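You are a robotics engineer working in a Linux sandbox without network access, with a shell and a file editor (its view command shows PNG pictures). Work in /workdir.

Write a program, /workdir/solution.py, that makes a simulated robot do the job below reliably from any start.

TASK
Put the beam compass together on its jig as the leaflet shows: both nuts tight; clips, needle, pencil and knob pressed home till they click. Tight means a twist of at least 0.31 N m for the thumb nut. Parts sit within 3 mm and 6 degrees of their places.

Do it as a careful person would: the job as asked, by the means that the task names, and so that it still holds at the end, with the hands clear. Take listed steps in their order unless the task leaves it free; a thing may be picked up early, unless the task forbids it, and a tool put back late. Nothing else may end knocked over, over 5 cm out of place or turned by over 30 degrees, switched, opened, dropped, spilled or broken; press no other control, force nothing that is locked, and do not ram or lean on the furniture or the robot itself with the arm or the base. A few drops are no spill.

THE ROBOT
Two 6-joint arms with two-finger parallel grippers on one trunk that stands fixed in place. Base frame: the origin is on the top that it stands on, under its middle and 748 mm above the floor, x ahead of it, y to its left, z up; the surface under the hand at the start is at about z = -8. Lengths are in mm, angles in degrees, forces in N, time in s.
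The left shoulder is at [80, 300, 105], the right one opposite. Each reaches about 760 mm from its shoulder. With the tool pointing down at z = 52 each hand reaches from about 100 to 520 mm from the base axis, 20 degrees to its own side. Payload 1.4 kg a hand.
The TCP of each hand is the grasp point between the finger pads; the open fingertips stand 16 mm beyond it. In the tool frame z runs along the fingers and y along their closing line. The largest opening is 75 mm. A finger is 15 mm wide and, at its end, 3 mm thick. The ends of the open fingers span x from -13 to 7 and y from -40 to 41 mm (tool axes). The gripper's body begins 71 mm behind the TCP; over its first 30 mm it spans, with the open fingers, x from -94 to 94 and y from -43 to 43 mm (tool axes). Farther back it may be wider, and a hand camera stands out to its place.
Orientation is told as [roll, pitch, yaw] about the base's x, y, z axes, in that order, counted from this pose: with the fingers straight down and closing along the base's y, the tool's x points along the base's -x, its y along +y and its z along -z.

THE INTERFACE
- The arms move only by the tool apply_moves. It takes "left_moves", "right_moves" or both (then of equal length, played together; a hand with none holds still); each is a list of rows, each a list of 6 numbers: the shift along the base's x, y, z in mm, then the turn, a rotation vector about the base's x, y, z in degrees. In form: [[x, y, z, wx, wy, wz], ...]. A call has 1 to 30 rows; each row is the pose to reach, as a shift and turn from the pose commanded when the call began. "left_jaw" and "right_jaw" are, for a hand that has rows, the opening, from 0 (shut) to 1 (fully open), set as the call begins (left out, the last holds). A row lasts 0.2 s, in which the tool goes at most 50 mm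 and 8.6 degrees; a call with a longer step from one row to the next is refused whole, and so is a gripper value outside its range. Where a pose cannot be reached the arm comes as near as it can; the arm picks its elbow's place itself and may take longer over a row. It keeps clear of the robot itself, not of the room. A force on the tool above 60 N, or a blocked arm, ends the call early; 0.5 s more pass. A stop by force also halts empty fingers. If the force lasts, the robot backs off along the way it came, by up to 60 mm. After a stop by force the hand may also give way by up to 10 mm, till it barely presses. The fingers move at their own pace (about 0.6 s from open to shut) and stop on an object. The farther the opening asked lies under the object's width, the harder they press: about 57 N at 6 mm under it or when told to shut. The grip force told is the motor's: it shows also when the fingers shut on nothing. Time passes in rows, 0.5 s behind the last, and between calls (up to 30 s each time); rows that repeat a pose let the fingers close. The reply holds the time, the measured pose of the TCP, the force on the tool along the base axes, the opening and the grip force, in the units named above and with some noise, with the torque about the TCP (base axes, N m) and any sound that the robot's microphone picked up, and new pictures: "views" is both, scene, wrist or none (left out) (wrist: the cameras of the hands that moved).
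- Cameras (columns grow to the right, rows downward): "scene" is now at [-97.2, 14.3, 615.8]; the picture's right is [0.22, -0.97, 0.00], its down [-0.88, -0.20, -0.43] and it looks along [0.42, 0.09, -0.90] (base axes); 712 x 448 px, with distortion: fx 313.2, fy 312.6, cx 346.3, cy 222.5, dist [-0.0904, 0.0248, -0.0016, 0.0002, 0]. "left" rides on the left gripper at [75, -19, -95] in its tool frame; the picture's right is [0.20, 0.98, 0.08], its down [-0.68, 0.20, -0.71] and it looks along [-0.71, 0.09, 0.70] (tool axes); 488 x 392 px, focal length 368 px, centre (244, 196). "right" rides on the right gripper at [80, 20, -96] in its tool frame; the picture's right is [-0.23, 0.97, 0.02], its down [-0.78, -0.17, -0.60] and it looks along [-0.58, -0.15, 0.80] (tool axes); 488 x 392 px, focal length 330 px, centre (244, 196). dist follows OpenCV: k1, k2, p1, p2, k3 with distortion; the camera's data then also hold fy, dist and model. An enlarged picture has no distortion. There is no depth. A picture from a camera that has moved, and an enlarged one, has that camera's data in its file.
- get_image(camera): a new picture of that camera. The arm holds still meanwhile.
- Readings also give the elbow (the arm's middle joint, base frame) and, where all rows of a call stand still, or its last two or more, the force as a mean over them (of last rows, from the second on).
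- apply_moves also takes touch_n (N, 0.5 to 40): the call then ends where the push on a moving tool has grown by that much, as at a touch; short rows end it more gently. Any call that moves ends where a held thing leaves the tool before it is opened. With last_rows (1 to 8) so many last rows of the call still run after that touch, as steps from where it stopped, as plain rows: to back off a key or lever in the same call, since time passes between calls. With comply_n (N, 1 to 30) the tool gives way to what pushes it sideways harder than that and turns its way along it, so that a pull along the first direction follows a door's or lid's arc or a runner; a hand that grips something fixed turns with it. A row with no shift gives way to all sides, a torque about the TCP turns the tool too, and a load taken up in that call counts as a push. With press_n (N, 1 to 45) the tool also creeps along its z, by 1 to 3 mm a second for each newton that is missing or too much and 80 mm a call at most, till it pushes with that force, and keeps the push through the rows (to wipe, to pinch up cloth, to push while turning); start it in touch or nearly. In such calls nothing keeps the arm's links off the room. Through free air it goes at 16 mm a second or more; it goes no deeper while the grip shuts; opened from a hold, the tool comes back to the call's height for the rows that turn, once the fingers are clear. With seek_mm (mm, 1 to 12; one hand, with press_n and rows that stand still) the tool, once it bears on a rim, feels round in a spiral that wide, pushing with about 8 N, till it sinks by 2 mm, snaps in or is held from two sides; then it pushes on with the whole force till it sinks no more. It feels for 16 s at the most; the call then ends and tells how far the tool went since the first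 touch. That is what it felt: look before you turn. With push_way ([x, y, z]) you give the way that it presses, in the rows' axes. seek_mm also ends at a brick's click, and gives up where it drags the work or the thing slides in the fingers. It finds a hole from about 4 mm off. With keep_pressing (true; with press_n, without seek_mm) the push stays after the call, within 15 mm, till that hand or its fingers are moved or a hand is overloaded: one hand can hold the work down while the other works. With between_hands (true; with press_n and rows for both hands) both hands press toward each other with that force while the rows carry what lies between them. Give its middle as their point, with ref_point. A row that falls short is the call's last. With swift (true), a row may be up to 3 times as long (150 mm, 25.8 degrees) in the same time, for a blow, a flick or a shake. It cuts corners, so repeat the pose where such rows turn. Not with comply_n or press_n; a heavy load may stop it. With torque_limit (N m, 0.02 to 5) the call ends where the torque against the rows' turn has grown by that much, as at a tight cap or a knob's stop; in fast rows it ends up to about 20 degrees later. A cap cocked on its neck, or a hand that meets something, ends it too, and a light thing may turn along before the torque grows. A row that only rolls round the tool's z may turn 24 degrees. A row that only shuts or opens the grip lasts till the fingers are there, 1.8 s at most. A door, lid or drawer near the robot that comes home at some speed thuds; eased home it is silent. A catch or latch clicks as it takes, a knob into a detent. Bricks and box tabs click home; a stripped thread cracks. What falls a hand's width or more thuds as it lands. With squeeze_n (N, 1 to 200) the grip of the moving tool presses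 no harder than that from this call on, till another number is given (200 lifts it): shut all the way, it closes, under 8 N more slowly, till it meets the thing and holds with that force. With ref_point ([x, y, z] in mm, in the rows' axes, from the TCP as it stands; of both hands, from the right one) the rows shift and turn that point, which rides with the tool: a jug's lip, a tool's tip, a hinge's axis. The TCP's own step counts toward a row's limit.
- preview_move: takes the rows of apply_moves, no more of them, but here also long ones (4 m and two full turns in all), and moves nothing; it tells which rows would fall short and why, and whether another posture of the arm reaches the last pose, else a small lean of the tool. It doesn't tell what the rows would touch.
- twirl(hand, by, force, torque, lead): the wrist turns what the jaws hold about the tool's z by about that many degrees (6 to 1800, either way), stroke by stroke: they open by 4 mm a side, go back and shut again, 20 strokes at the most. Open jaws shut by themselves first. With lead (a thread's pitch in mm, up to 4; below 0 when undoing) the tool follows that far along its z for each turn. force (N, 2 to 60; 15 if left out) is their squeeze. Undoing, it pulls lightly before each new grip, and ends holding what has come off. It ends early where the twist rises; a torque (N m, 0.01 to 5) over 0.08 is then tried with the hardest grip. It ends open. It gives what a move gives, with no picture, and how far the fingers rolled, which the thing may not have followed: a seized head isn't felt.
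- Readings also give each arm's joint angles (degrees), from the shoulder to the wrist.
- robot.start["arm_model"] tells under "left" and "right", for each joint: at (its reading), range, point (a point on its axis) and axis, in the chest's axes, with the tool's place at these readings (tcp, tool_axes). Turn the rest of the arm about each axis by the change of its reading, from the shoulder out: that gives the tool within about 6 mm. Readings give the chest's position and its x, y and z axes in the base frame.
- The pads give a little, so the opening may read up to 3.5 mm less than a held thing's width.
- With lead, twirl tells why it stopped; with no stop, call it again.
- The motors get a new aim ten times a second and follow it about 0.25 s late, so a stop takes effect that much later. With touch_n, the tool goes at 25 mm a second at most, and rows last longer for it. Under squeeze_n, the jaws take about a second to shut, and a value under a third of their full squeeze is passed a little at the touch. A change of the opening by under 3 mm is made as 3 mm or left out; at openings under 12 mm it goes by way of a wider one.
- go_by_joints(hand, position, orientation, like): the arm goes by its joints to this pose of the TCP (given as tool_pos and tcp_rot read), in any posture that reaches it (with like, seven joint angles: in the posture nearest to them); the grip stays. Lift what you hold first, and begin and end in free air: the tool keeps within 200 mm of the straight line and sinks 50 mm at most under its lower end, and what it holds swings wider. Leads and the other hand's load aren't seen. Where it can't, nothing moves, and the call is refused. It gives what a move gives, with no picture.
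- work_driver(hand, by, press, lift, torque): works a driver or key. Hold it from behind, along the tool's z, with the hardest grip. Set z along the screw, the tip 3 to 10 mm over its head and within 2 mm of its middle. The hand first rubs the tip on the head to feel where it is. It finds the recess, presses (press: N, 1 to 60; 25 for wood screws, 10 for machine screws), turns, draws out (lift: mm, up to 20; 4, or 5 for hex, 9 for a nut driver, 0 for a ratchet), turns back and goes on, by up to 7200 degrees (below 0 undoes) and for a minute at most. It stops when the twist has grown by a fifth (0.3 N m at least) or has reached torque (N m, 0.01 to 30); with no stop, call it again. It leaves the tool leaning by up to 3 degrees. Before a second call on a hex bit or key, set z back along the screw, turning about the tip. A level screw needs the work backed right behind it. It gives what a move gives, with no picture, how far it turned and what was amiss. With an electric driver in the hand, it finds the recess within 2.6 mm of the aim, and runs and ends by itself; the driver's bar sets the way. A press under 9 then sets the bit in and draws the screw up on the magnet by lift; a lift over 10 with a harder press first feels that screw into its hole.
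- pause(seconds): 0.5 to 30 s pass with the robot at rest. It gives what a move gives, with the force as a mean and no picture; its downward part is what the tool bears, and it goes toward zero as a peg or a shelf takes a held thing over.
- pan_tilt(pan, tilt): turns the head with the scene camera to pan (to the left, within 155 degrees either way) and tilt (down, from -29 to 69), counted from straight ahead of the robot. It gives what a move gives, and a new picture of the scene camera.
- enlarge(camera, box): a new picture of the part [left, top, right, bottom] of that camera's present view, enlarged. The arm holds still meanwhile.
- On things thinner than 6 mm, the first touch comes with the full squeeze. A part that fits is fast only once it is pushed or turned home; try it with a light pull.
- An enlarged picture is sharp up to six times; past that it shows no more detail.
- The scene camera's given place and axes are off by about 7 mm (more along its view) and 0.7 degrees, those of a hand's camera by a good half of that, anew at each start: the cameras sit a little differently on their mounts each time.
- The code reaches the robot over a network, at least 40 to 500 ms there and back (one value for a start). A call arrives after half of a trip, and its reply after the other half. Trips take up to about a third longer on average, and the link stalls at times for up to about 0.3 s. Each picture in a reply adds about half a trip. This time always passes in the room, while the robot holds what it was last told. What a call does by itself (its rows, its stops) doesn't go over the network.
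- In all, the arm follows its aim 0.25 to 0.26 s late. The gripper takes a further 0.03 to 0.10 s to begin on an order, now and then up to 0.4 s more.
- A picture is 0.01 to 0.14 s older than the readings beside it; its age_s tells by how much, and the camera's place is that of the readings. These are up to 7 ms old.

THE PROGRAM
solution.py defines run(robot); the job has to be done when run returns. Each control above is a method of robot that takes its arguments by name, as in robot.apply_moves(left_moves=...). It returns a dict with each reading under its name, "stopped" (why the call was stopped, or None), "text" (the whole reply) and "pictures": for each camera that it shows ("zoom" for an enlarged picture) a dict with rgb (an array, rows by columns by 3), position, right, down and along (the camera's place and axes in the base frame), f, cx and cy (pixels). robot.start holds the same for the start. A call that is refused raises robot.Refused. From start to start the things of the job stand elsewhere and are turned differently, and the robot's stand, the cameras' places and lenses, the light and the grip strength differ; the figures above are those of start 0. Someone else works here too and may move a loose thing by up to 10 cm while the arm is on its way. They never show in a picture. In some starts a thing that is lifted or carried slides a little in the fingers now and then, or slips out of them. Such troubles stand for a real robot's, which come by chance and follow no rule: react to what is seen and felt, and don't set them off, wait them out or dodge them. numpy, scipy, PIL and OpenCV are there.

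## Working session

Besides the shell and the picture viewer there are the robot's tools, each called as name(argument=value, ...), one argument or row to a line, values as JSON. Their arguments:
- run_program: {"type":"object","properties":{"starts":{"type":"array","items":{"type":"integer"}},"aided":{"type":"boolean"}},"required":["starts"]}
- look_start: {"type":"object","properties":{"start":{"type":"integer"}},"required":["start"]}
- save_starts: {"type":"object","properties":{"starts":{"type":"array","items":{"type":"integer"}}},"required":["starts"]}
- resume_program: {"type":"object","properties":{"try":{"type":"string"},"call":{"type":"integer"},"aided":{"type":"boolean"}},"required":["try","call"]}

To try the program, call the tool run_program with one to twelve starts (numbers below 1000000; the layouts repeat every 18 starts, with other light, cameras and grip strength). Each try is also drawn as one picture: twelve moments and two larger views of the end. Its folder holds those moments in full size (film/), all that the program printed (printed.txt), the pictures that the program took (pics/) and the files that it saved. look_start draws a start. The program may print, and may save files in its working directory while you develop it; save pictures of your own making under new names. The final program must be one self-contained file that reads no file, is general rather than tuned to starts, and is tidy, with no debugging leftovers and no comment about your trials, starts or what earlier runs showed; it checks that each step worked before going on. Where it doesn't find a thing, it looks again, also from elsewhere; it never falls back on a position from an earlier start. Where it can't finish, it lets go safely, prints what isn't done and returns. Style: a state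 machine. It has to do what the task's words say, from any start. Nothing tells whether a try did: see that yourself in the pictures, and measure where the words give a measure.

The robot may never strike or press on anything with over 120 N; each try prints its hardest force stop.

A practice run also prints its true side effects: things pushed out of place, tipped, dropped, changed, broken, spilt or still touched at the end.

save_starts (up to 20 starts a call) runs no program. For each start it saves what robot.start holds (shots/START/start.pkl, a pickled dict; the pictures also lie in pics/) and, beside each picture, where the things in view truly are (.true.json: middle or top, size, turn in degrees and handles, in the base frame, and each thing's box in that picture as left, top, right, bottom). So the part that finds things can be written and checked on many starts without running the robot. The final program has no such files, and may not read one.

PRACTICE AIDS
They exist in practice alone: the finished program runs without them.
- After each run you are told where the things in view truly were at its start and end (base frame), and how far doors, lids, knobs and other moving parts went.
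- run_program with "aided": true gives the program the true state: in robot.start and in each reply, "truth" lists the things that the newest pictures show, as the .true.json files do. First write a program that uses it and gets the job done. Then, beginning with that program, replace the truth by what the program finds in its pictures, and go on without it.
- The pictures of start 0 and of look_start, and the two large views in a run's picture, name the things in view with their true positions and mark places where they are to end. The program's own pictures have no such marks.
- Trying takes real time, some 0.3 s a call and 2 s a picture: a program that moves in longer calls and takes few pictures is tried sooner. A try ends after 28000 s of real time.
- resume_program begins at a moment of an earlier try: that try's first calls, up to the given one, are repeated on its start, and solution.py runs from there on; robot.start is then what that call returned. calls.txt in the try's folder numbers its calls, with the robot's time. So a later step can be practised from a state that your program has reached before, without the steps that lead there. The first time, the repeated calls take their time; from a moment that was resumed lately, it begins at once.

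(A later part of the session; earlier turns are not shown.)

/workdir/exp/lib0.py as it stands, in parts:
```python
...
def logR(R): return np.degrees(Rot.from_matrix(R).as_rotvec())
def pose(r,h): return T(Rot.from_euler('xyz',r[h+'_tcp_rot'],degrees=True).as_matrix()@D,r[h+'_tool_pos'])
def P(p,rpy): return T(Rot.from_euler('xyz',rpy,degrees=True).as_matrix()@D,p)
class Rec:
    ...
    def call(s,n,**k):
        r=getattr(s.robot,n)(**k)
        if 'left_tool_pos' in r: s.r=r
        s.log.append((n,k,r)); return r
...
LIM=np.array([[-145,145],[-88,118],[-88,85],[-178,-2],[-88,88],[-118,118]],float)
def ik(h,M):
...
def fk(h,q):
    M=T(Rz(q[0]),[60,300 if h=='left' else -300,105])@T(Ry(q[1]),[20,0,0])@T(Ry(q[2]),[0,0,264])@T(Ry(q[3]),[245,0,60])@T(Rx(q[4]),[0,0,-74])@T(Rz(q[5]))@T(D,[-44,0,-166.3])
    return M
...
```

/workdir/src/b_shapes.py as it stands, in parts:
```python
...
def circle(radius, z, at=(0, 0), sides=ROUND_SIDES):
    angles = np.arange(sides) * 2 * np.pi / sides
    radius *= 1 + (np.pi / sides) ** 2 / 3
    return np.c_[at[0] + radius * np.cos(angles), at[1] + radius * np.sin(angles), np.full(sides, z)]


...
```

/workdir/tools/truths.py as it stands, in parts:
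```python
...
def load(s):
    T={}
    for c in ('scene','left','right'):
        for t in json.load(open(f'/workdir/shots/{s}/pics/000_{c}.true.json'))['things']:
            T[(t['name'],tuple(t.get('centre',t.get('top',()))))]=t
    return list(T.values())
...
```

```bash
cd /workdir && cat src/f_eyes.py exp/d1.py exp/lib0.py exp/e5.py tools/*.py
```

```text
# --------------------------------------------------------------------------- looking

CELL = 200
CELLS = [np.array([x, y, 0.0]) for x in (200, 400, 600) for y in range(-500, 701, CELL)]
SURE, SEEN = 0.66, 0.5


def camera_pose(data):
    left, _, right = np.linalg.svd(np.c_[data["right"], data["down"], data["along"]])
    return frame(data["position"], left @ right)


def white_of(rgb):
    """The camera's colour cast, from the greyish pixels of a picture."""
    pixels, white = np.float32(rgb[::4, ::4]), np.ones(3, np.float32)
    for limit in (0.1, 0.05, 0.04):
        _, saturation, brightness = hue_saturation_brightness(pixels / white)
        grey = pixels[(saturation < limit) & (brightness > 65) & (brightness < 235)]
        if len(grey) > 200:
            white = np.median(grey / grey.mean(axis=1, keepdims=True), axis=0)
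    return white


class Eyes:
    """Takes pictures, finds things in them and tells the belief."""

    def __init__(self, link, belief):
        self.link, self.belief, self.tiles = link, belief, {}
        self.lens = dict(link.reading["pictures"])
        self.white = {camera: white_of(data["rgb"]) for camera, data in self.lens.items()}
        self.mount = {hand: inverse(link.tool(hand)) @ camera_pose(self.lens[hand]) for hand in HANDS}
        self.mount["scene"] = camera_pose(self.lens["scene"])

    def turn_head(self, point):
        offset = point - self.mount["scene"][:3, 3]
        pan, tilt = np.degrees([math.atan2(offset[1], offset[0]), math.atan2(-offset[2], length(offset[:2]))])
        self.lens["scene"] = self.link.call("pan_tilt", pan=float(pan), tilt=float(min(tilt, 66)))["pictures"]["scene"]
        self.mount["scene"] = camera_pose(self.lens["scene"])

    def balance(self, camera):
        self.white[camera] = white_of(self.link.call("get_image", camera=camera)["pictures"][camera]["rgb"])

    def pixels(self, camera, points):
        """Where points lie in a camera's plain picture, and its pixels per mm there."""
        lens = self.lens[camera]
        seen = carry(inverse(self.belief.camera(camera, self.mount[camera])[0]), np.atleast_2d(points))
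        depth = np.maximum(seen[:, 2:], 30)
        flat = seen[:, :2] / depth
        (k1, k2), square = lens.get("dist", (0, 0))[:2], np.minimum(np.sum(flat ** 2, axis=1, keepdims=True), 2)
        return flat * (1 + k1 * square + k2 * square ** 2) * lens["f"] + (lens["cx"], lens["cy"]), lens["f"] / depth

    def snap(self, camera, points, border):
        """An enlarged picture of the points, with a border of so many mm."""
        size = np.array(self.lens[camera]["rgb"].shape[1::-1])
        pixels, per_mm = self.pixels(camera, points)
        if camera == "scene" and np.any(np.abs(pixels - size / 2) + border * per_mm > size / 2):
            self.turn_head(np.atleast_2d(points).mean(axis=0))
            pixels, per_mm = self.pixels(camera, points)
        low, high = np.clip([(pixels - border * per_mm).min(axis=0), (pixels + border * per_mm).max(axis=0)], 0, size)
        half = size / 2 * np.clip(((high - low) / size).max(), 1 / 6, 1)
        middle = np.clip((low + high) / 2, half, size - half)
        reply = self.link.call("enlarge", camera=camera, box=[round(v) for v in np.r_[middle - half, middle + half]])
        return Picture(camera, reply["pictures"]["zoom"], self.white[camera], self.mount[camera])

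    def viewer(self, picture):
        return self.belief.camera(picture.camera, picture.mount)

    def body(self, hand):
        """(shape, pose) of the pieces of an arm, the fingers first."""
        tool, frames = self.belief.pose(hand), link_frames(hand, self.belief.joints[hand])
        pieces = [(shape, tool @ frame(Y * side * self.link.opening(hand) / 2)) for side, shape in FINGERS.items()]
        pieces += [(shape, tool if link == 6 else frames[link]) for link, shape in ARM_BODY.items()]
        return pieces + [(CAMERA_BODY, tool @ self.mount[hand])]

    def screens(self, picture, thing, pose):
        """What may stand between the camera and a thing that has this pose before it."""
        eye, size = inverse(self.viewer(picture)[0]), self.belief.size(thing)
        bodies = [(other.kind.shape, self.belief.pose(other), self.belief.size(other), 0.5)
                  for other in self.belief.located() if other is not thing]
        for hand in HANDS:
            own = hand == picture.camera
            bodies += [(shape, place, 1, (0.7 if own else 1.5) if k < 2 else 5)
                       for k, (shape, place) in enumerate(self.body(hand)[:2 if own else None])]
        target, screens = carry(pose, thing.kind.shape.middle) * size, []
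        for shape, place, scale, grown in bodies:
            seen = eye @ place
            middle = carry(seen, shape.middle * scale)
            nearest = target * np.clip(middle @ target / (target @ target), 0, 1)
            if length(middle - nearest) < shape.radius * scale + thing.kind.shape.radius * size + 15:
                screens.append((shape, np.diag([1 / scale] * 3 + [1]) @ inverse(seen) @ np.diag([size] * 3 + [1]), grown))
        return screens

    def corners(self, thing):
        return carry(self.belief.pose(thing), thing.kind.shape.corners * self.belief.size(thing))

    def sight(self, picture, thing):
        expected, slopes = self.belief.relative(self.viewer(picture), thing)
        doubt = self.belief.doubt(slopes) + spread(0.1, 0.05)
        return track(picture, thing.kind.shape, expected, doubt, self.screens(picture, thing, expected))

    def observe(self, picture, thing):
        """Looks for a thing near where it is believed to be. True if seen, False if missing, None if out of sight."""
        sighting = self.sight(picture, thing)
        if sighting is None or sighting.share < 0.12:
            return None
        if sighting.score < SEEN:
            return False if sighting.share > 0.3 else None
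        self.belief.absorb(lambda: self.belief.relative(self.viewer(picture), thing), sighting)
        return True

    def look(self, camera, things, border=15):
        """Takes one picture of these things and observes each."""
        picture = self.snap(camera, np.vstack([self.corners(thing) for thing in things]), border)
        return [self.observe(picture, thing) for thing in things]

    def look_at_fingers(self, hand):
        """Learns how a hand's camera sits on it, from the fingers in its picture."""
        opening = self.link.opening(hand)
        shape = Shape(finger_solids(opening, 1) + finger_solids(opening, -1), spacing=1)
        tips = [(0, side * opening / 2, z) for side in (-1, 1) for z in (-20, FINGERTIP)]
        picture = self.snap(hand, carry(self.belief.pose(hand), tips), 14)
        expected, slopes = self.belief.relative(self.viewer(picture), hand)
        sighting = track(picture, shape, expected, self.belief.doubt(slopes) + spread(0.1, 0.05), [])
        if sighting is None or sighting.edges < SEEN:
            return False
        self.belief.absorb(lambda: self.belief.relative(self.viewer(picture), hand), sighting)
        return True

    def tile(self, cell, radius):
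        if (*cell[:2], radius) not in self.tiles:
            self.tiles[(*cell[:2], radius)] = self.snap("scene", cell, radius)
        return self.tiles[(*cell[:2], radius)]

    def guesses(self, picture, thing, spot, rests, reach, screened):
        """(score, pose in the base frame) of the ways in which a thing may lie near a spot, best first."""
        kind, eye = thing.kind, self.viewer(picture)[0]
        unsure = kind.scaled and self.belief.covariance[0, 0] > 0.02 ** 2
        taken = [picture.project(carry(inverse(eye), self.corners(other)))
                 for other in self.belief.located() if other.kind is kind and other is not thing]
        doubt, found = turned_spread(eye[:3, :3].T, spread((1, 1, 0.01), 0.001)), []
        for size, (turn, span) in itertools.product((0.95, 1, 1.05) if unsure else (self.belief.size(thing),), rests):
            yaws = np.arange(0, span, np.clip(450 / kind.shape.radius, 3, 15))
            poses = [inverse(eye) @ kind.resting(turn, yaw, spot, size) for yaw in yaws]
            poses = [frame(pose[:3, 3] / size, pose[:3, :3]) for pose in poses]
            screens = self.screens(picture, thing, poses[0]) if screened else []
            pixels = reach * picture.focal / carry(inverse(eye), spot)[2]
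            found += [(score, eye @ frame(pose[:3, 3] * size, pose[:3, :3]))
                      for score, pose in search(picture, kind.shape, poses, doubt, pixels, screens, taken)[:4]]
        return sorted(found, key=lambda each: -each[0])

    def examine(self, thing, pose, floor):
        """Takes a close look at a guess. Gives the best score, with the picture and the starting pose that had it."""
        shape, large = thing.kind.shape, thing.kind.shape.radius > 100
        picture = self.snap("scene", carry(pose, shape.corners), 30)
        spot = np.r_[carry(pose, shape.middle)[:2], floor]
        starts = [pose] + [start for _, start in self.guesses(picture, thing, spot, thing.kind.rests, 18, not large)[:5]]
        results = []
        for start in starts:
            self.suppose(thing, start)
            sighting = self.sight(picture, thing)
            results.append((sighting.score if sighting and sighting.share > 0.3 else 0, picture, start))
        thing.pose = None
        return max(results, key=lambda each: each[0])

    def suppose(self, thing, pose):
        tilt = min(8, 300 / thing.kind.shape.radius)
        self.belief.put(thing, pose, spread((10, 10, 6), tilt if thing.kind.grips else (0.05, 0.05, 3)))

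    def find(self, thing, near, floor):
        """Searches the table for a thing, beginning near a point. floor is about the height of its underside."""
        thing.pose, rests = None, thing.kind.rests
        radius, weak, results = 170 if thing.kind.shape.radius < 100 else 280, [], [(0, None, None)]
        cells = sorted(CELLS, key=lambda cell: length((cell - near)[:2]))
        for cell, rest in sorted(itertools.product(range(len(cells)), range(len(rests))), key=lambda k: k[0] + 4 * k[1]):
            spot = cells[cell] + Z * floor
            for score, pose in self.guesses(self.tile(spot, radius), thing, spot, [rests[rest]], 0.7 * CELL, False)[:1]:
                if score > 0.6:
                    results.append(self.examine(thing, pose, floor))
                else:
                    weak.append((score, pose))
            if results[-1][0] > SURE:
                break
        else:
            results += [self.examine(thing, pose, floor) for _, pose in sorted(weak, key=lambda each: -each[0])[:6]]
        score, picture, start = max(results, key=lambda each: each[0])
        if score < SEEN + 0.05:
            return False
        self.suppose(thing, start)
        return self.observe(picture, thing)
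# offline detection test on the mosaics
import pickle,glob,sys,time
for f in sorted(glob.glob('/workdir/src/[a-f]_*.py')): exec(compile(open(f).read(),f,'exec'))
np.set_printoptions(precision=2,suppress=True,linewidth=190)
sys.path.insert(0,'/workdir/tools'); from truths import load
class Fake(Eyes):
    def __init__(s,d,belief):
        s.T,s.meta,r=pickle.load(open(d+'/meta.pkl','rb')); s.d=d; s.belief=belief; s.tiles={}; s.log=[]
        k=[i for i,m in enumerate(s.meta) if m[:2]==((200,-100,10),280)][0]; s.w=white_of(s.rgb(k))
    def rgb(s,k): return cv2.imread(f'{s.d}/m/{k}.png')[...,::-1].copy()
    def body(s,h): return []
    def snap(s,cam,pts,border):
        pts=np.atleast_2d(pts)
        def cost(i):
            c,rad,p=s.meta[i]
            if len(pts)==1: return (rad!=border)*1e4+length(pts[0]-c)
            q=carry(inverse(s.belief.camera('scene',camera_pose(p))[0]),pts); uv=q[:,:2]/q[:,2:]*p['f']+[p['cx'],p['cy']]; e=(abs(uv-[356,224])/[356,224]).max()
            return (e>.95)*1e4*e+rad+e
        k=min(range(len(s.meta)),key=cost); return Picture('scene',dict(s.meta[k][2],rgb=s.rgb(k)),s.w,camera_pose(s.meta[k][2]))
    def guesses(s,*a):
        g=Eyes.guesses(s,*a)
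        if not a[-1] and a[-2]>50 and g: s.coarse[id(g[0][1])]=g[0]
        return g
    def examine(s,t,pose,fl):
        r=Eyes.examine(s,t,pose,fl); s.log.append((s.coarse[id(pose)][0],r[0],carry(r[2],t.kind.shape.middle),r[1])); return r
def overlay(E,pic,t,size=150):
    M,_=E.belief.relative(E.viewer(pic),t); o=Outline(pic,t.kind.shape,M,E.screens(pic,t,M),2000); im=pic.rgb.copy()
    if not len(o): return np.zeros((size,size,3),np.uint8)
    c=(o.pixels.min(0)+o.pixels.max(0))/2; k=size/(np.ptp(o.pixels,axis=0).max()*1.25+6); im=cv2.warpAffine(im,np.c_[np.eye(2)*k,size/2-c*k],(size,size))
    q=np.round((o.pixels-c)*k+size/2).astype(int); im[q[:,1],q[:,0]]=(0,255,0); return im
K=[('compass jig',JIG,0),('beam board',BEAM_BOARD,270),('needle head',NEEDLE_HEAD,-200),('pencil head',PENCIL_HEAD,-250),('pressure pad',PAD,-250),('pressure pad',PAD,-250),('thumb nut',NUT,-250),('thumb nut',NUT,-250),('holder pencil',PENCIL,270),('compass needle',NEEDLE,270),('end clip',CLIP,230),('end clip',CLIP,230),('wooden knob',KNOB,200),('compass beam',BEAM,300)]
rows=[]
for st in sys.argv[2:]:
    d=glob.glob(f'/workdir/runs/01[01]_start{st}')[0]; things=[Thing(n,k) for n,k,_ in K]; B=Belief(things); E=Fake(d,B); T=E.T+load(int(st)%18); out=[]; ims=[]; t00=time.process_time()
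    for t,(_,_,off) in zip(things,K):
        E.log=[];E.coarse={}; t0=time.process_time(); J=B.pose(things[0]) if off else frame((300,0,-5))
        ok=E.find(t,carry(J,(off,0,0)),J[2,3]+(8 if t.kind.grips else 0))
        err=lambda c:min([length(c-u['centre']) for u in T if u['name']==t.name],default=-1)
        e=err(carry(B.pose(t),t.kind.shape.middle*B.scale)) if ok else 999; b=max(E.log,key=lambda l:l[1])
        out.append(f"{t.name.split()[1][:4]} {b[0]*100:.0f}/{b[1]*100:.0f}"+(f" E{e:.0f}" if e>15 else '')+(f" n{len(E.log)} f{max([l[1] for l in E.log if err(l[2])>25],default=0)*100:.0f}" if len(E.log)>1 else '')+(f" {time.process_time()-t0:.0f}s" if time.process_time()-t0>3 else ''))
        ims.append(overlay(E,b[3],t,130) if ok else np.zeros((130,130,3),np.uint8))
    print(st,f'{B.scale:.3f} {time.process_time()-t00:.0f}s',' | '.join(out),flush=True); rows.append(np.hstack(ims))
cv2.imwrite(sys.argv[1],np.vstack(rows)[...,::-1])
import numpy as np, pickle, time, os, cv2
from scipy.spatial.transform import Rotation as Rot
D=np.diag([-1.,1,-1])
def T(R=None,p=None):
    M=np.eye(4)
    if R is not None: M[:3,:3]=R
    if p is not None: M[:3,3]=p
    return M
def rv(v): return Rot.from_rotvec(np.radians(v)).as_matrix()
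def logR(R): return np.degrees(Rot.from_matrix(R).as_rotvec())
def pose(r,h): return T(Rot.from_euler('xyz',r[h+'_tcp_rot'],degrees=True).as_matrix()@D,r[h+'_tool_pos'])
def P(p,rpy): return T(Rot.from_euler('xyz',rpy,degrees=True).as_matrix()@D,p)
class Rec:
    def __init__(s,robot):
        s.robot=robot; s.r=robot.start; s.log=[('start',{},robot.start)]
    def call(s,n,**k):
        r=getattr(s.robot,n)(**k)
        if 'left_tool_pos' in r: s.r=r
        s.log.append((n,k,r)); return r
    def move(s,h,G,step=30,ang=6,hold=1,**k):
        C=pose(s.r,h); dp=G[:3,3]-C[:3,3]; w=logR(G[:3,:3]@C[:3,:3].T)
        return s.shift(h,dp,w,step,ang,hold,**k)
    def shift(s,h,dp,w=(0,0,0),step=30,ang=6,hold=1,**k):
        dp=np.array(dp,float); w=np.array(w,float)
        n=int(max(1,np.ceil(np.linalg.norm(dp)/step),np.ceil(np.linalg.norm(w)/ang)))
        parts=int(np.ceil(n/(30-hold))); m=int(np.ceil(n/parts))
        for _ in range(parts):
            rows=[[float(v) for v in np.r_[dp,w]/parts*(i+1)/m] for i in range(m)]
            r=s.call('apply_moves',**{h+'_moves':rows+[rows[-1]]*hold},**k)
            if r['stopped']: print('stopped',r['stopped']); break
        return r
    def show(s,h,tag=''):
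        r=s.r; print(tag,r['time_s'],r[h+'_tool_pos'],r[h+'_tcp_rot'],'F',r[h+'_wrist_force'],r[h+'_moment'],'q',r[h+'_joint angles'],'o',r[h+'_opening'],r[h+'_gripper_force'])
    def save(s,name='log.pkl'): pickle.dump(s.log,open(name,'wb'))
def Rz(a): return rv([0,0,a])
def Ry(a): return rv([0,a,0])
def Rx(a): return rv([a,0,0])
LIM=np.array([[-145,145],[-88,118],[-88,85],[-178,-2],[-88,88],[-118,118]],float)
def ik(h,M):
    R=M[:3,:3]; W=M[:3,3]-166.3*R[:,2]-44*R[:,0]-[60,300 if h=='left' else -300,105]
    q1=np.degrees(np.arctan2(W[1],W[0])); A=Rz(-q1)@R@D
    phi,q5,q6=Rot.from_matrix(A).as_euler('YXZ',degrees=True)
    u=np.hypot(W[0],W[1])-20+74*np.sin(np.radians(phi)); v=W[2]+74*np.cos(np.radians(phi))
    L=np.hypot(245,60); d=np.hypot(u,v)
    if d>264+L-3: return None
    q2=np.degrees(np.arctan2(u,v)-np.arccos((264**2+d*d-L*L)/(2*264*d)))
    e=np.degrees(np.arctan2(u-264*np.sin(np.radians(q2)),v-264*np.cos(np.radians(q2)))-np.arctan2(245,60))
    q=np.array([q1,q2,e-q2,phi-e,q5,q6])
    if np.any(q<LIM[:,0]+3) or np.any(q>LIM[:,1]-3): return None
    return q
def fk(h,q):
    M=T(Rz(q[0]),[60,300 if h=='left' else -300,105])@T(Ry(q[1]),[20,0,0])@T(Ry(q[2]),[0,0,264])@T(Ry(q[3]),[245,0,60])@T(Rx(q[4]),[0,0,-74])@T(Rz(q[5]))@T(D,[-44,0,-166.3])
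    return M
def jmove(R,h,G,**k):
    C=R.cmd[h]; q0=ik(h,C); q1=ik(h,G)
    n=1
    while True:
        Ms=[fk(h,q0+(q1-q0)*i/n) for i in range(n+1)]
        if all(np.linalg.norm(a[:3,3]-b[:3,3])<35 and np.linalg.norm(logR(a[:3,:3]@b[:3,:3].T))<8 for a,b in zip(Ms,Ms[1:])): break
        n+=1
    Ms=Ms[1:]+[G]
    while Ms:
        ch=Ms[:30]; Ms=Ms[30:]
        rows=[[float(v) for v in np.r_[M[:3,3]-C[:3,3],logR(M[:3,:3]@C[:3,:3].T)]] for M in ch]
        r=R.call('apply_moves',**{h+'_moves':rows},**(k if not Ms else {})); C=ch[-1]
        if r['stopped']: print('STOP',r['stopped'])
    R.cmd[h]=G
    return r
def campose(p): return T(np.c_[p['right'],p['down'],p['along']],p['position'])
def proj(p,X):
    c=(np.atleast_2d(X)-p['position'])@np.c_[p['right'],p['down'],p['along']]
    xy=c[:,:2]/c[:,2:]
    if 'dist' in p:
        k=p['dist']; r2=(xy**2).sum(1,keepdims=True); xy=xy*(1+k[0]*r2+k[1]*r2*r2)
    return xy*p['f']+[p['cx'],p['cy']],c[:,2]
def zoom(R,cam,p,X,rad):
    uv,z=proj(p,X); u,v=uv[0]; H,W=p['rgb'].shape[:2]
    hh=min(max(rad*p['f']/z[0],H/12),H/2); hw=hh*W/H
    u=np.clip(u,hw,W-hw); v=np.clip(v,hh,H-hh)
    return R.call('enlarge',camera=cam,box=[int(u-hw),int(v-hh),int(u+hw),int(v+hh)])
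def run(robot):
    R=Rec(robot); R.cmd={h:pose(R.r,h) for h in('left','right')}
    for h,sg in (('left',1),('right',-1)):
        q=ik(h,R.cmd[h]); q1=q[0] if q is not None else 0
        jmove(R,h,fk(h,[q1,10,-15,-10,0,0])); jmove(R,h,fk(h,[sg*110,15,-20,-10,0,0]))
    T={}; meta=[]
    def head(pan):
        r=robot.pan_tilt(pan=pan,tilt=52)
        for t in r['truth']: T[(t['name'],tuple(t['centre']))]=t
        return r['pictures']['scene']
    os.makedirs('m',exist_ok=True)
    for pan,ys,fine in ((-30,(-500,-300),np.arange(-480,-200,110)),(0,(-100,100),np.arange(-150,200,110)),(38,(300,500,700),np.arange(290,700,110))):
        sc=head(pan)
        for c,rad in [((x,y,10),rad) for x in (200,400) for y in ys for rad in (170,280)]+[((x,y,10),40) for x in range(140,560,65) for y in fine]:
            p=zoom(R,'scene',sc,np.array(c),rad)['pictures']['zoom']; R.log=[]
            cv2.imwrite(f'm/{len(meta)}.png',p.pop('rgb')[...,::-1]); meta.append((c,rad,p))
    pickle.dump((list(T.values()),meta,{k:v for k,v in R.r.items() if k!='pictures'}),open('meta.pkl','wb'))
    robot.pan_tilt(pan=150,tilt=-20)
import sys
from PIL import Image, ImageDraw
import os
def mont(files,out,cols=2,scale=1.0,label=True):
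    ims=[Image.open(f).convert('RGB') for f in files]
    ims=[i.resize((int(i.width*scale),int(i.height*scale)),Image.LANCZOS) for i in ims]
    w=max(i.width for i in ims);h=max(i.height for i in ims)
    rows=(len(ims)+cols-1)//cols
    M=Image.new('RGB',(w*cols,h*rows))
    d=ImageDraw.Draw(M)
    for k,i in enumerate(ims):
        M.paste(i,((k%cols)*w,(k//cols)*h))
        if label: d.text(((k%cols)*w+2,(k//cols)*h+2),'/'.join(files[k].split('/')[-3:]).replace('/pics',''),fill=(255,255,0))
    M.save(out)
if __name__=='__main__':
    mont(sys.argv[4:],sys.argv[1],int(sys.argv[2]),float(sys.argv[3]))
import json,sys
def load(s):
    T={}
    for c in ('scene','left','right'):
        for t in json.load(open(f'/workdir/shots/{s}/pics/000_{c}.true.json'))['things']:
            T[(t['name'],tuple(t.get('centre',t.get('top',()))))]=t
    return list(T.values())
def fmt(t): return f"{[int(v) for v in t['centre']]} y{int(t['yaw'])} t{t['tilt']}"
if __name__=='__main__':
  for n in ['compass jig','needle head','pencil head','compass beam','pressure pad','thumb nut','end clip','compass needle','holder pencil','wooden knob','head board','beam board']:
    print(n)
    for s in sys.argv[1:]:
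        print('  ',s,' | '.join(fmt(t)+f" L{int(max(t['size']))}" for t in load(s) if t['name']==n))
```

View /workdir/start0/pics/000_scene.png

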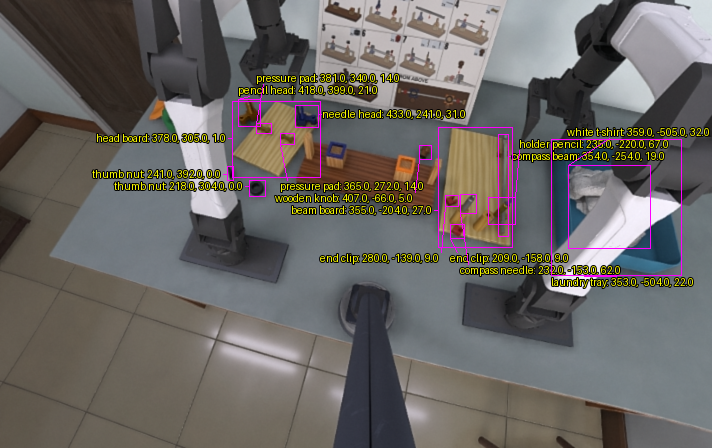

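```bash
cd /workdir && cat > exp/e6.py <<'E'
def run(robot):
    R=Rec(robot); rng=np.random.default_rng(int(abs(robot.start['left_tool_pos'][0])*10)); out=[]
    try:
        G={'left':P([300,130,150],[0,-8,-20]),'right':P([260,-200,170],[0,-12,40])}
        R.cmd={}
        for h in G:
            rpy=Rot.from_matrix(G[h][:3,:3]@D).as_euler('xyz',degrees=True)
            r=R.call('go_by_joints',hand=h,position=[float(v) for v in G[h][:3,3]],orientation=[float(v) for v in rpy]); R.cmd[h]=G[h]
            print(h,r['time_s'],np.round(ik(h,pose(r,h))-ik(h,G[h]),2),r['text'].split('time_s')[0][:300])
        def send(Q):
            k={}
            for h in Q:
                C=R.cmd[h]; Ms=[fk(h,q) for q in Q[h]]
                k[h+'_moves']=[[float(v) for v in np.r_[M[:3,3]-C[:3,3],logR(M[:3,:3]@C[:3,:3].T)]] for M in Ms]; R.cmd[h]=Ms[-1]
            return R.call('apply_moves',swift=True,**k)
        LIM[3,1]=20
        for i in range(150):
            q={h:ik(h,pose(R.r,h)) for h in G}; mode=i//50
            A={h:rng.uniform(0.4,1.9,6)*np.array([.7,1.1,1.15,1.1,1,1])*np.where(rng.normal(size=6)*0.8>q[h]-ik(h,G[h]),1,-1)*(rng.random(6)<.6) for h in G}
            send({h:[q[h]+A[h]]*(1,2,4)[mode]+[q[h]] for h in G})
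            out+=[(h,mode,q[h],A[h],ik(h,pose(R.r,h))-q[h]) for h in G]
        print(R.r['time_s'])
    finally:
        pickle.dump(out,open('pulse.pkl','wb'))
E
cat exp/lib0.py exp/e6.py > solution.py
```

```text
(no output)
```

run_program(
  starts=[0,2],
  aided=true,
)

```text
start 0: the program ran to its end; ended at 194 s after 152 calls; force stops 0; side effects: none; picture: runs/012_start0/film.png
truly, at the start (base frame, mm): needle head middle [433.0, 241.0, 31.0], turned 9.0 degrees; pencil head middle [418.0, 399.0, 21.0], turned -126.0 degrees; compass beam middle [354.0, -254.0, 19.0], turned 179.0 degrees; pressure pad middle [381.0, 340.0, 14.0], turned -104.0 degrees; pressure pad middle [365.0, 272.0, 14.0], turned -104.0 degrees; thumb nut middle [241.0, 392.0, 0.0], turned -175.0 degrees; end clip middle [209.0, -158.0, 9.0], turned 161.0 degrees; thumb nut middle [218.0, 304.0, 0.0], turned 68.0 degrees; end clip middle [280.0, -139.0, 9.0], turned 130.0 degrees; compass needle middle [232.0, -153.0, 62.0], turned -91.0 degrees; holder pencil middle [235.0, -220.0, 67.0], turned -2.0 degrees; wooden knob middle [407.0, -66.0, 5.0], turned 167.0 degrees; head board middle [378.0, 305.0, 1.0], turned -104.0 degrees; beam board middle [355.0, -204.0, 27.0], turned -91.0 degrees; white t-shirt middle [359.0, -505.0, 32.0], its own corners (two of the hem, then the upper outer ends) [[360.0, -443.0, -2.0], [363.0, -506.0, -2.0], [264.0, -542.0, -2.0], [438.0, -458.0, -2.0]], the middle of its top edge [354.0, -595.0, 0.0], 19% lying open; laundry tray middle [353.0, -504.0, 22.0], turned -91.0 degrees
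truly, at the end (base frame, mm): needle head middle [433.0, 241.0, 31.0], turned 9.0 degrees; pencil head middle [418.0, 399.0, 21.0], turned -126.0 degrees; compass beam middle [354.0, -254.0, 19.0], turned 179.0 degrees; pressure pad middle [381.0, 340.0, 14.0], turned -104.0 degrees; pressure pad middle [365.0, 272.0, 14.0], turned -104.0 degrees; thumb nut middle [241.0, 392.0, 0.0], turned -175.0 degrees; end clip middle [209.0, -158.0, 9.0], turned 161.0 degrees; thumb nut middle [218.0, 304.0, 0.0], turned 68.0 degrees; end clip middle [280.0, -139.0, 9.0], turned 130.0 degrees; compass needle middle [232.0, -153.0, 62.0], turned -91.0 degrees; holder pencil middle [235.0, -220.0, 67.0], turned -2.0 degrees; wooden knob middle [407.0, -66.0, 5.0], turned 167.0 degrees; compass jig middle [306.0, 57.0, 39.0], turned -91.0 degrees; beam board middle [355.0, -204.0, 27.0], turned -91.0 degrees; head board middle [378.0, 305.0, 1.0], turned -104.0 degrees; compass leaflet middle [627.0, 42.0, 125.0], turned -90.0 degrees
left 1.2 [-0.1   0.7  -1.42  1.74 -1.39 -1.65] 
right 2.4 [-0.04 -0.31 -1.12  1.28 -0.2  -1.53] 
194.0

start 2: the program ran to its end; ended at 213 s after 152 calls; force stops 0; side effects: none; picture: runs/012_start2/film.png
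truly, at the start (base frame, mm): needle head middle [406.0, 161.0, 26.0], turned 63.0 degrees; pencil head middle [336.0, 346.0, 35.0], turned -176.0 degrees; compass beam middle [323.0, -289.0, 24.0], turned 4.0 degrees; pressure pad middle [241.0, 317.0, 19.0], turned -87.0 degrees; pressure pad middle [245.0, 242.0, 19.0], turned -87.0 degrees; thumb nut middle [188.0, 335.0, 14.0], turned 152.0 degrees; end clip middle [394.0, -75.0, 6.0], turned 95.0 degrees; thumb nut middle [290.0, 226.0, 14.0], turned -145.0 degrees; end clip middle [366.0, -201.0, 15.0], turned 179.0 degrees; compass needle middle [200.0, -203.0, 65.0], turned -86.0 degrees; holder pencil middle [204.0, -253.0, 70.0], turned -86.0 degrees; wooden knob middle [172.0, -155.0, 10.0], turned 160.0 degrees; beam board middle [320.0, -242.0, 31.0], turned -86.0 degrees; head board middle [249.0, 280.0, 7.0], turned -87.0 degrees; white t-shirt middle [356.0, -543.0, 37.0], its own corners (two of the hem, then the upper outer ends) [[353.0, -481.0, 4.0], [360.0, -544.0, 4.0], [264.0, -586.0, 4.0], [432.0, -491.0, 4.0]], the middle of its top edge [356.0, -634.0, 6.0], 19% lying open; flag middle [342.0, 549.0, 17.0], its own corners [[316.0, 472.0, 4.0], [282.0, 567.0, 0.0], [284.0, 633.0, 0.0], [439.0, 520.0, 1.0]], 36% lying open
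truly, at the end (base frame, mm): needle head middle [406.0, 161.0, 26.0], turned 63.0 degrees; pencil head middle [336.0, 346.0, 35.0], turned -176.0 degrees; compass beam middle [323.0, -289.0, 24.0], turned 4.0 degrees; pressure pad middle [241.0, 317.0, 19.0], turned -87.0 degrees; pressure pad middle [245.0, 242.0, 19.0], turned -87.0 degrees; thumb nut middle [188.0, 335.0, 14.0], turned 152.0 degrees; end clip middle [394.0, -75.0, 6.0], turned 95.0 degrees; thumb nut middle [290.0, 226.0, 14.0], turned -145.0 degrees; end clip middle [366.0, -201.0, 15.0], turned 179.0 degrees; compass needle middle [200.0, -203.0, 65.0], turned -86.0 degrees; holder pencil middle [204.0, -253.0, 70.0], turned -86.0 degrees; wooden knob middle [172.0, -155.0, 10.0], turned 160.0 degrees; beam board middle [320.0, -242.0, 31.0], turned -86.0 degrees; compass jig middle [281.0, 11.0, 43.0], turned -87.0 degrees; head board middle [249.0, 280.0, 7.0], turned -87.0 degrees; compass leaflet middle [586.0, 35.0, 132.0], turned -85.0 degrees
left 1.2 [-0.22  0.19 -1.03  0.45 -1.22 -1.28] 
right 2.5 [-0.2  -0.41 -1.59  2.45 -0.26 -1.74] 
213.0
```

```bash
cd /workdir && cat > tools/plot.py <<'E'
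import numpy as np, cv2
COL=[(200,0,0),(0,140,0),(0,0,220),(200,120,0),(140,0,160),(0,150,150),(80,80,80)]
def panel(series,title='',w=300,h=200,xl=None,yl=None,line=False):
    im=np.full((h,w,3),255,np.uint8)
    xs=np.concatenate([np.ravel(s[0]) for s in series]); ys=np.concatenate([np.ravel(s[1]) for s in series])
    xl=xl or (xs.min(),xs.max()+1e-9); yl=yl or (ys.min(),ys.max()+1e-9)
    f=lambda x,y:(int(30+(x-xl[0])/(xl[1]-xl[0])*(w-36)),int(h-14-(y-yl[0])/(yl[1]-yl[0])*(h-28)))
    def ticks(l):
        s=10**np.floor(np.log10((l[1]-l[0])/2.5)); s*=[1,2,5][int((l[1]-l[0])/s>6)+int((l[1]-l[0])/s>13)]
        return np.arange(np.ceil(l[0]/s),l[1]/s+1e-9)*s
    for t in ticks(xl): cv2.line(im,f(t,yl[0]),f(t,yl[1]),(220,220,220)); cv2.putText(im,f'{t:g}',(f(t,0)[0]-8,h-3),0,.33,(0,0,0))
    for t in ticks(yl): cv2.line(im,f(xl[0],t),f(xl[1],t),(220,220,220)); cv2.putText(im,f'{t:.4g}',(1,f(xl[0],t)[1]+3),0,.33,(0,0,0))
    for k,(x,y) in enumerate(series):
        p=[f(a,b) for a,b in zip(x,y)]
        for q in p: cv2.circle(im,q,2 if not line else 1,COL[k%7],-1)
        if line: cv2.polylines(im,[np.int32(p)],False,COL[k%7])
    cv2.putText(im,title,(34,10),0,.38,(0,0,0)); return im
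def save(rows,fn): cv2.imwrite(fn,np.vstack([np.hstack(r) for r in rows])[...,::-1])
E
python3 - <<'E'
import pickle,sys; sys.path.insert(0,'tools'); from plot import *
D=[[o for o in pickle.load(open(f'runs/012_start{s}/pulse.pkl','rb')) if o[0]==h] for s in (0,2) for h in ('left','right')]
rows=[]
for m in range(3):
    r=[]
    for j in range(6):
        S=[]
        for d in D:
            A=np.array([o[3][j] for o in d if o[1]==m]); dq=np.array([o[4][j] for o in d if o[1]==m])
            S.append((abs(A),dq*np.where(A<0,-1,1)))
        r.append(panel(S,f'j{j+1} rows {(1,2,4)[m]}',220,190,(0,2.3),(-.3,1.5)))
    rows.append(r)
save(rows,'tmp/a.png')
E
```

```text
(no output)
```

View /workdir/tmp/a.png

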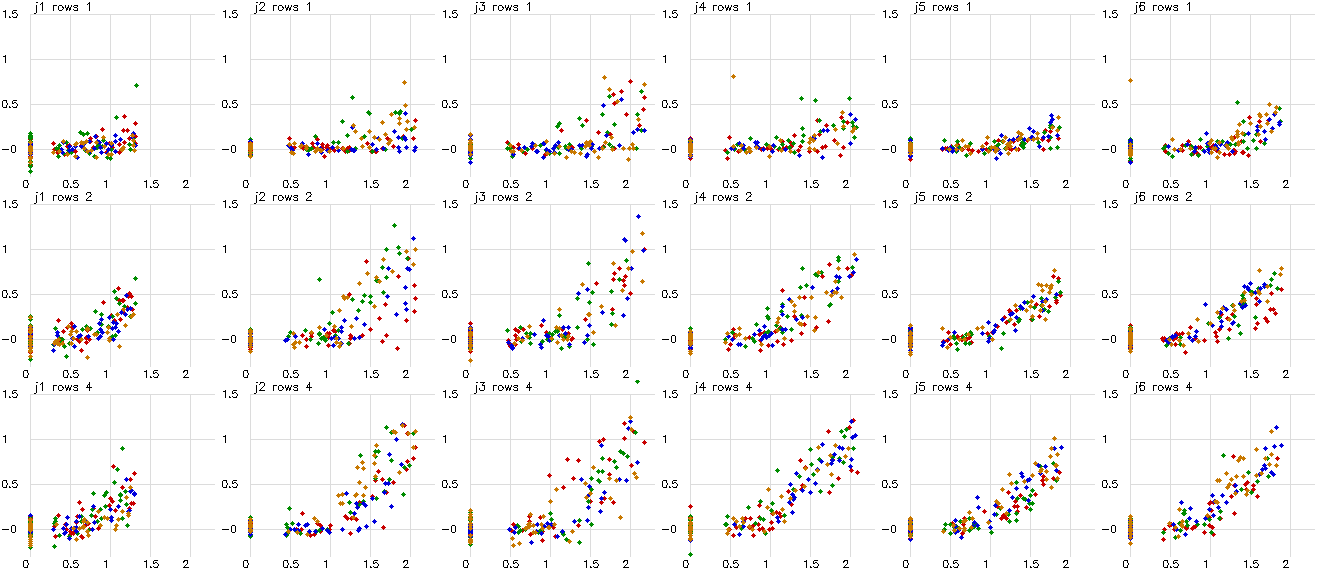

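```bash
cd /workdir && ls runs/*/log.pkl | head -20; python3 - <<'E'
import pickle,glob
exec(open('exp/lib0.py').read()); LIM[3,1]=20
np.set_printoptions(precision=3,suppress=True,linewidth=170)
st=pickle.load(open('shots/0/start.pkl','rb'))
print(st['arm_model']['left'])
for h in ('left','right'):
    Q=[];J=[]
    for f in sorted(glob.glob('runs/00[2-9]*/log.pkl'))[:8]:
        for n,k,r in pickle.load(open(f,'rb')):
            if 'left_tool_pos' in r:
                q=ik(h,pose(r,h))
                if q is not None: Q.append(q);J.append(r[h+'_joint angles'])
    Q=np.array(Q);J=np.array(J); print(h,len(Q))
    for i in np.random.default_rng(0).choice(len(Q),8): print(Q[i],J[i])
E
```

```text
runs/005_start0/log.pkl
runs/006_start0/log.pkl
runs/006_start18/log.pkl
runs/006_start24/log.pkl
runs/006_start6/log.pkl
runs/007_start6/log.pkl
runs/009_start0/log.pkl
runs/009_start14/log.pkl
{'at': [0.58, 25.43, 0.0, 73.13, 81.85, 89.13, 1.16], 'range': [[-148.0, 173.0], [-88.0, 118.0], [0.0, 0.0], [2.0, 175.0], [-88.0, 88.0], [2.0, 178.0], [-118.0, 118.0]], 'point': [[60.0, 300.0, -40.9], [80.0, 299.8, 0.0], [80.0, 299.8, 0.0], [193.4, 298.6, 238.4], [444.6, 296.1, 261.3], [483.5, 295.7, 187.0], [443.8, 295.6, 152.0]], 'axis': [[0.0, 0.0, -1.0], [0.01, 1.0, 0.0], [0.0, 0.0, 0.0], [0.01, 1.0, 0.0], [0.01, 1.0, 0.0], [0.9999, -0.01, -0.0072], [0.0074, 0.0151, 0.9999]], 'slides': [False, False, False, False, False, False, False], 'tcp': [398.8, 293.2, 21.3], 'tool_axes': [[-0.9999, -0.0103, 0.0076], [-0.0104, 0.9998, -0.0151], [-0.0074, -0.0151, -0.9999]]}Traceback (most recent call last):
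  File "<stdin>", line 10, in <module>
TypeError: argument of type 'NoneType' is not iterable
```

```bash
cd /workdir && python3 - <<'E'
import pickle,glob
exec(open('exp/lib0.py').read()); LIM[3,1]=20
np.set_printoptions(precision=3,suppress=True,linewidth=170)
for h in ('left','right'):
    Q=[];J=[]
    for f in sorted(glob.glob('runs/00[2-9]*/log.pkl')):
        for n,k,r in pickle.load(open(f,'rb')):
            if r and 'left_tool_pos' in r:
                q=ik(h,pose(r,h))
                if q is not None: Q.append(q);J.append(r[h+'_joint angles'])
    Q=np.array(Q);J=np.array(J); print(h,len(Q))
    for i in np.random.default_rng(0).choice(len(Q),4): print(Q[i],J[i])
    A=np.c_[J[:,[0,1,3,4,5,6]],np.ones(len(J))]; c=np.linalg.lstsq(A,Q,rcond=None)[0]; print(c.T); print((Q-A@c).std(0))
E
```

```text
left 589
[ 36.814 -43.825  45.736 -91.248  -7.712  -0.33 ] [-36.9 -43.8   0.  135.8  -1.2  82.2  -0.3]
[  0.673 -13.638   5.767 -19.32   -0.845  -0.865] [ -0.7 -13.7   0.   95.8  70.6  89.2  -0.9]
[-63.287 -39.928  23.532 -10.586  28.295   7.912] [ 63.4 -40.    0.  113.5  79.5 118.4   8.1]
[-14.411 -29.799  33.011 -39.138 -12.552 -52.715] [ 14.5 -29.8   0.  123.   50.8  77.5 -52.7]
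[[ -1.     -0.001  -0.      0.      0.     -0.      0.013]
 [ -0.      0.999  -0.001  -0.     -0.     -0.      0.131]
 [ -0.     -0.      1.      0.      0.      0.    -90.005]
 [  0.     -0.      0.      1.     -0.001   0.    -89.997]
 [  0.      0.      0.     -0.      1.     -0.    -90.006]
 [ -0.      0.001   0.001   0.      0.      1.     -0.105]]
[0.043 0.04  0.052 0.053 0.044 0.051]
right 589
[-24.008  -9.254   1.332 -18.318  11.004  20.611] [-24.   -9.3   0.   91.4  71.7  79.  -20.6]
[ 20.148  -7.308   2.899 -18.735  44.716  58.461] [ 20.1  -7.2   0.   92.8  71.4  45.3 -58.6]
[  0.613  25.852 -16.184  -8.673   0.805  -0.313] [ 0.6 25.9  0.  73.8 81.4 89.2  0.3]
[  0.604  25.707 -16.742  -7.381   0.928  -1.004] [ 0.6 25.8  0.  73.2 82.7 89.1  1. ]
[[  1.      0.      0.001   0.     -0.      0.     -0.064]
 [  0.      0.998  -0.002  -0.      0.      0.      0.169]
 [  0.      0.006   1.005   0.001   0.     -0.    -90.53 ]
 [  0.     -0.003  -0.003   1.      0.      0.    -89.746]
 [  0.      0.001   0.001   0.     -1.     -0.     89.868]
 [ -0.      0.     -0.     -0.      0.     -1.     -0.013]]
[0.038 0.042 0.062 0.056 0.045 0.049]
```

```bash
cd /workdir && cat > exp/e7.py <<'E'
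def run(robot):
    R=Rec(robot); out=[]; LIM[3,1]=20
    try:
        h='left'; G=P([330,230,130],[0,-8,-20]); R.cmd={}
        rpy=Rot.from_matrix(G[:3,:3]@D).as_euler('xyz',degrees=True)
        r=R.call('go_by_joints',hand=h,position=[float(v) for v in G[:3,3]],orientation=[float(v) for v in rpy])
        def sync():
            r=R.r; t=r['time_s']; R.cmd[h]=pose(r,h)
            r2=R.call('go_by_joints',hand=h,position=r[h+'_tool_pos'],orientation=r[h+'_tcp_rot'],like=r[h+'_joint angles'])
            print('sync',round(r2['time_s']-t,1),np.round(np.subtract(r2[h+'_joint angles'],r[h+'_joint angles']),1))
        def send(Q):
            C=R.cmd[h]; Ms=[fk(h,q) for q in Q]; R.cmd[h]=Ms[-1]
            return R.call('apply_moves',left_moves=[[float(v) for v in np.r_[M[:3,3]-C[:3,3],logR(M[:3,:3]@C[:3,:3].T)]] for M in Ms])
        for j in range(6):
            sync(); q0=ik(h,R.cmd[h]); ref=None
            for a in np.r_[np.arange(0,1.7,.2),np.arange(1.8,-1.7,-.2),np.arange(-1.8,1.9,.2)]*(0.7 if j==0 else 1):
                r=send([q0+a*np.eye(6)[j]]*2)
                p=robot.enlarge(camera=h,box=[124,0,364,193])['pictures']['zoom']; g=cv2.cvtColor(p['rgb'],cv2.COLOR_RGB2GRAY)
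                if ref is None: ref=g; pts=cv2.goodFeaturesToTrack(g,80,.02,10)
                n,ok,_=cv2.calcOpticalFlowPyrLK(ref,g,pts,None,maxLevel=4,winSize=(31,31)); A,_=cv2.estimateAffinePartial2D(pts[ok>0],n[ok>0])
                out.append((j,a,r[h+'_joint angles'],r[h+'_wrist_force'],r[h+'_moment'],A@[244,196,1]-[244,196])); R.log=[]
    finally:
        pickle.dump(out,open('hyst.pkl','wb'))
        robot.pan_tilt(pan=150,tilt=-20)
E
cat exp/lib0.py exp/e7.py > solution.py
```

```text
(no output)
```

run_program(
  starts=[0],
  aided=true,
)

```text
start 0: the program ran to its end; ended at 326 s after 560 calls; force stops 0; side effects: none; picture: runs/013_start0/film.png
truly, at the start (base frame, mm): needle head middle [433.0, 241.0, 31.0], turned 9.0 degrees; pencil head middle [418.0, 399.0, 21.0], turned -126.0 degrees; compass beam middle [354.0, -254.0, 19.0], turned 179.0 degrees; pressure pad middle [381.0, 340.0, 14.0], turned -104.0 degrees; pressure pad middle [365.0, 272.0, 14.0], turned -104.0 degrees; thumb nut middle [241.0, 392.0, 0.0], turned -175.0 degrees; end clip middle [209.0, -158.0, 9.0], turned 161.0 degrees; thumb nut middle [218.0, 304.0, 0.0], turned 68.0 degrees; end clip middle [280.0, -139.0, 9.0], turned 130.0 degrees; compass needle middle [232.0, -153.0, 62.0], turned -91.0 degrees; holder pencil middle [235.0, -220.0, 67.0], turned -2.0 degrees; wooden knob middle [407.0, -66.0, 5.0], turned 167.0 degrees; head board middle [378.0, 305.0, 1.0], turned -104.0 degrees; beam board middle [355.0, -204.0, 27.0], turned -91.0 degrees; white t-shirt middle [359.0, -505.0, 32.0], its own corners (two of the hem, then the upper outer ends) [[360.0, -443.0, -2.0], [363.0, -506.0, -2.0], [264.0, -542.0, -2.0],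 [438.0, -458.0, -2.0]], the middle of its top edge [354.0, -595.0, 0.0], 19% lying open; laundry tray middle [353.0, -504.0, 22.0], turned -91.0 degrees
truly, at the end (base frame, mm): needle head middle [433.0, 241.0, 31.0], turned 9.0 degrees; pencil head middle [418.0, 399.0, 21.0], turned -126.0 degrees; compass beam middle [354.0, -254.0, 19.0], turned 179.0 degrees; pressure pad middle [381.0, 340.0, 14.0], turned -104.0 degrees; pressure pad middle [365.0, 272.0, 14.0], turned -104.0 degrees; head board middle [378.0, 305.0, 1.0], turned -104.0 degrees; beam board middle [355.0, -204.0, 27.0], turned -91.0 degrees; compass jig middle [306.0, 57.0, 39.0], turned -91.0 degrees; white t-shirt middle [359.0, -505.0, 32.0], its own corners (two of the hem, then the upper outer ends) [[360.0, -443.0, -2.0], [363.0, -506.0, -2.0], [264.0, -542.0, -2.0], [438.0, -458.0, -2.0]], the middle of its top edge [354.0, -595.0, 0.0], 19% lying open; laundry tray middle [353.0, -504.0, 22.0], turned -91.0 degrees; compass leaflet middle [627.0, 42.0, 125.0], turned -90.0 degrees
sync 0.8 [ 0.1  0.   0.   0.3 -1.1 -0.1 -0.4]
sync 0.9 [ 0.   0.   0.   0.  -0.1  0.   0. ]
sync 0.9 [0. 0. 0. 0. 0. 0. 0.]
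sync 0.9 [0. 0. 0. 0. 0. 0. 0.]
sync 1.0 [ 0.   0.   0.   0.  -0.1  0.   0. ]
sync 1.0 [ 0.   0.   0.   0.   0.  -0.1  0. ]
```

```bash
cd /workdir && rm -rf runs/013_start0/pics; python3 - <<'E'
import pickle,sys; sys.path.insert(0,'tools'); from plot import *
D=pickle.load(open('runs/013_start0/hyst.pkl','rb'))
rows=[[],[],[],[]]
for j in range(6):
    d=[o for o in D if o[0]==j]; a=np.array([o[1] for o in d]); J=np.array([o[2] for o in d])[:,[0,1,3,4,5,6][j]]*(-1 if j==0 else 1); J-=J[0]
    P=np.array([o[5] for o in d]); u=np.linalg.svd(P-P.mean(0))[2][0]; p=P@u; p*=np.sign(np.corrcoef(p,J)[0,1])
    F=np.array([o[3] for o in d]); M=np.array([o[4] for o in d])
    rows[0].append(panel([(a,J)],f'j{j+1} reading vs cmd',220,170,line=True)); rows[1].append(panel([(J,p)],'pixels vs reading',220,170,line=True))
    rows[2].append(panel([(a,F[:,k]) for k in range(3)],'F vs cmd',220,170,line=True)); rows[3].append(panel([(a,M[:,k]) for k in range(3)],'M vs cmd',220,170,line=True))
save(rows,'tmp/a.png')
E
```

```text
(no output)
```

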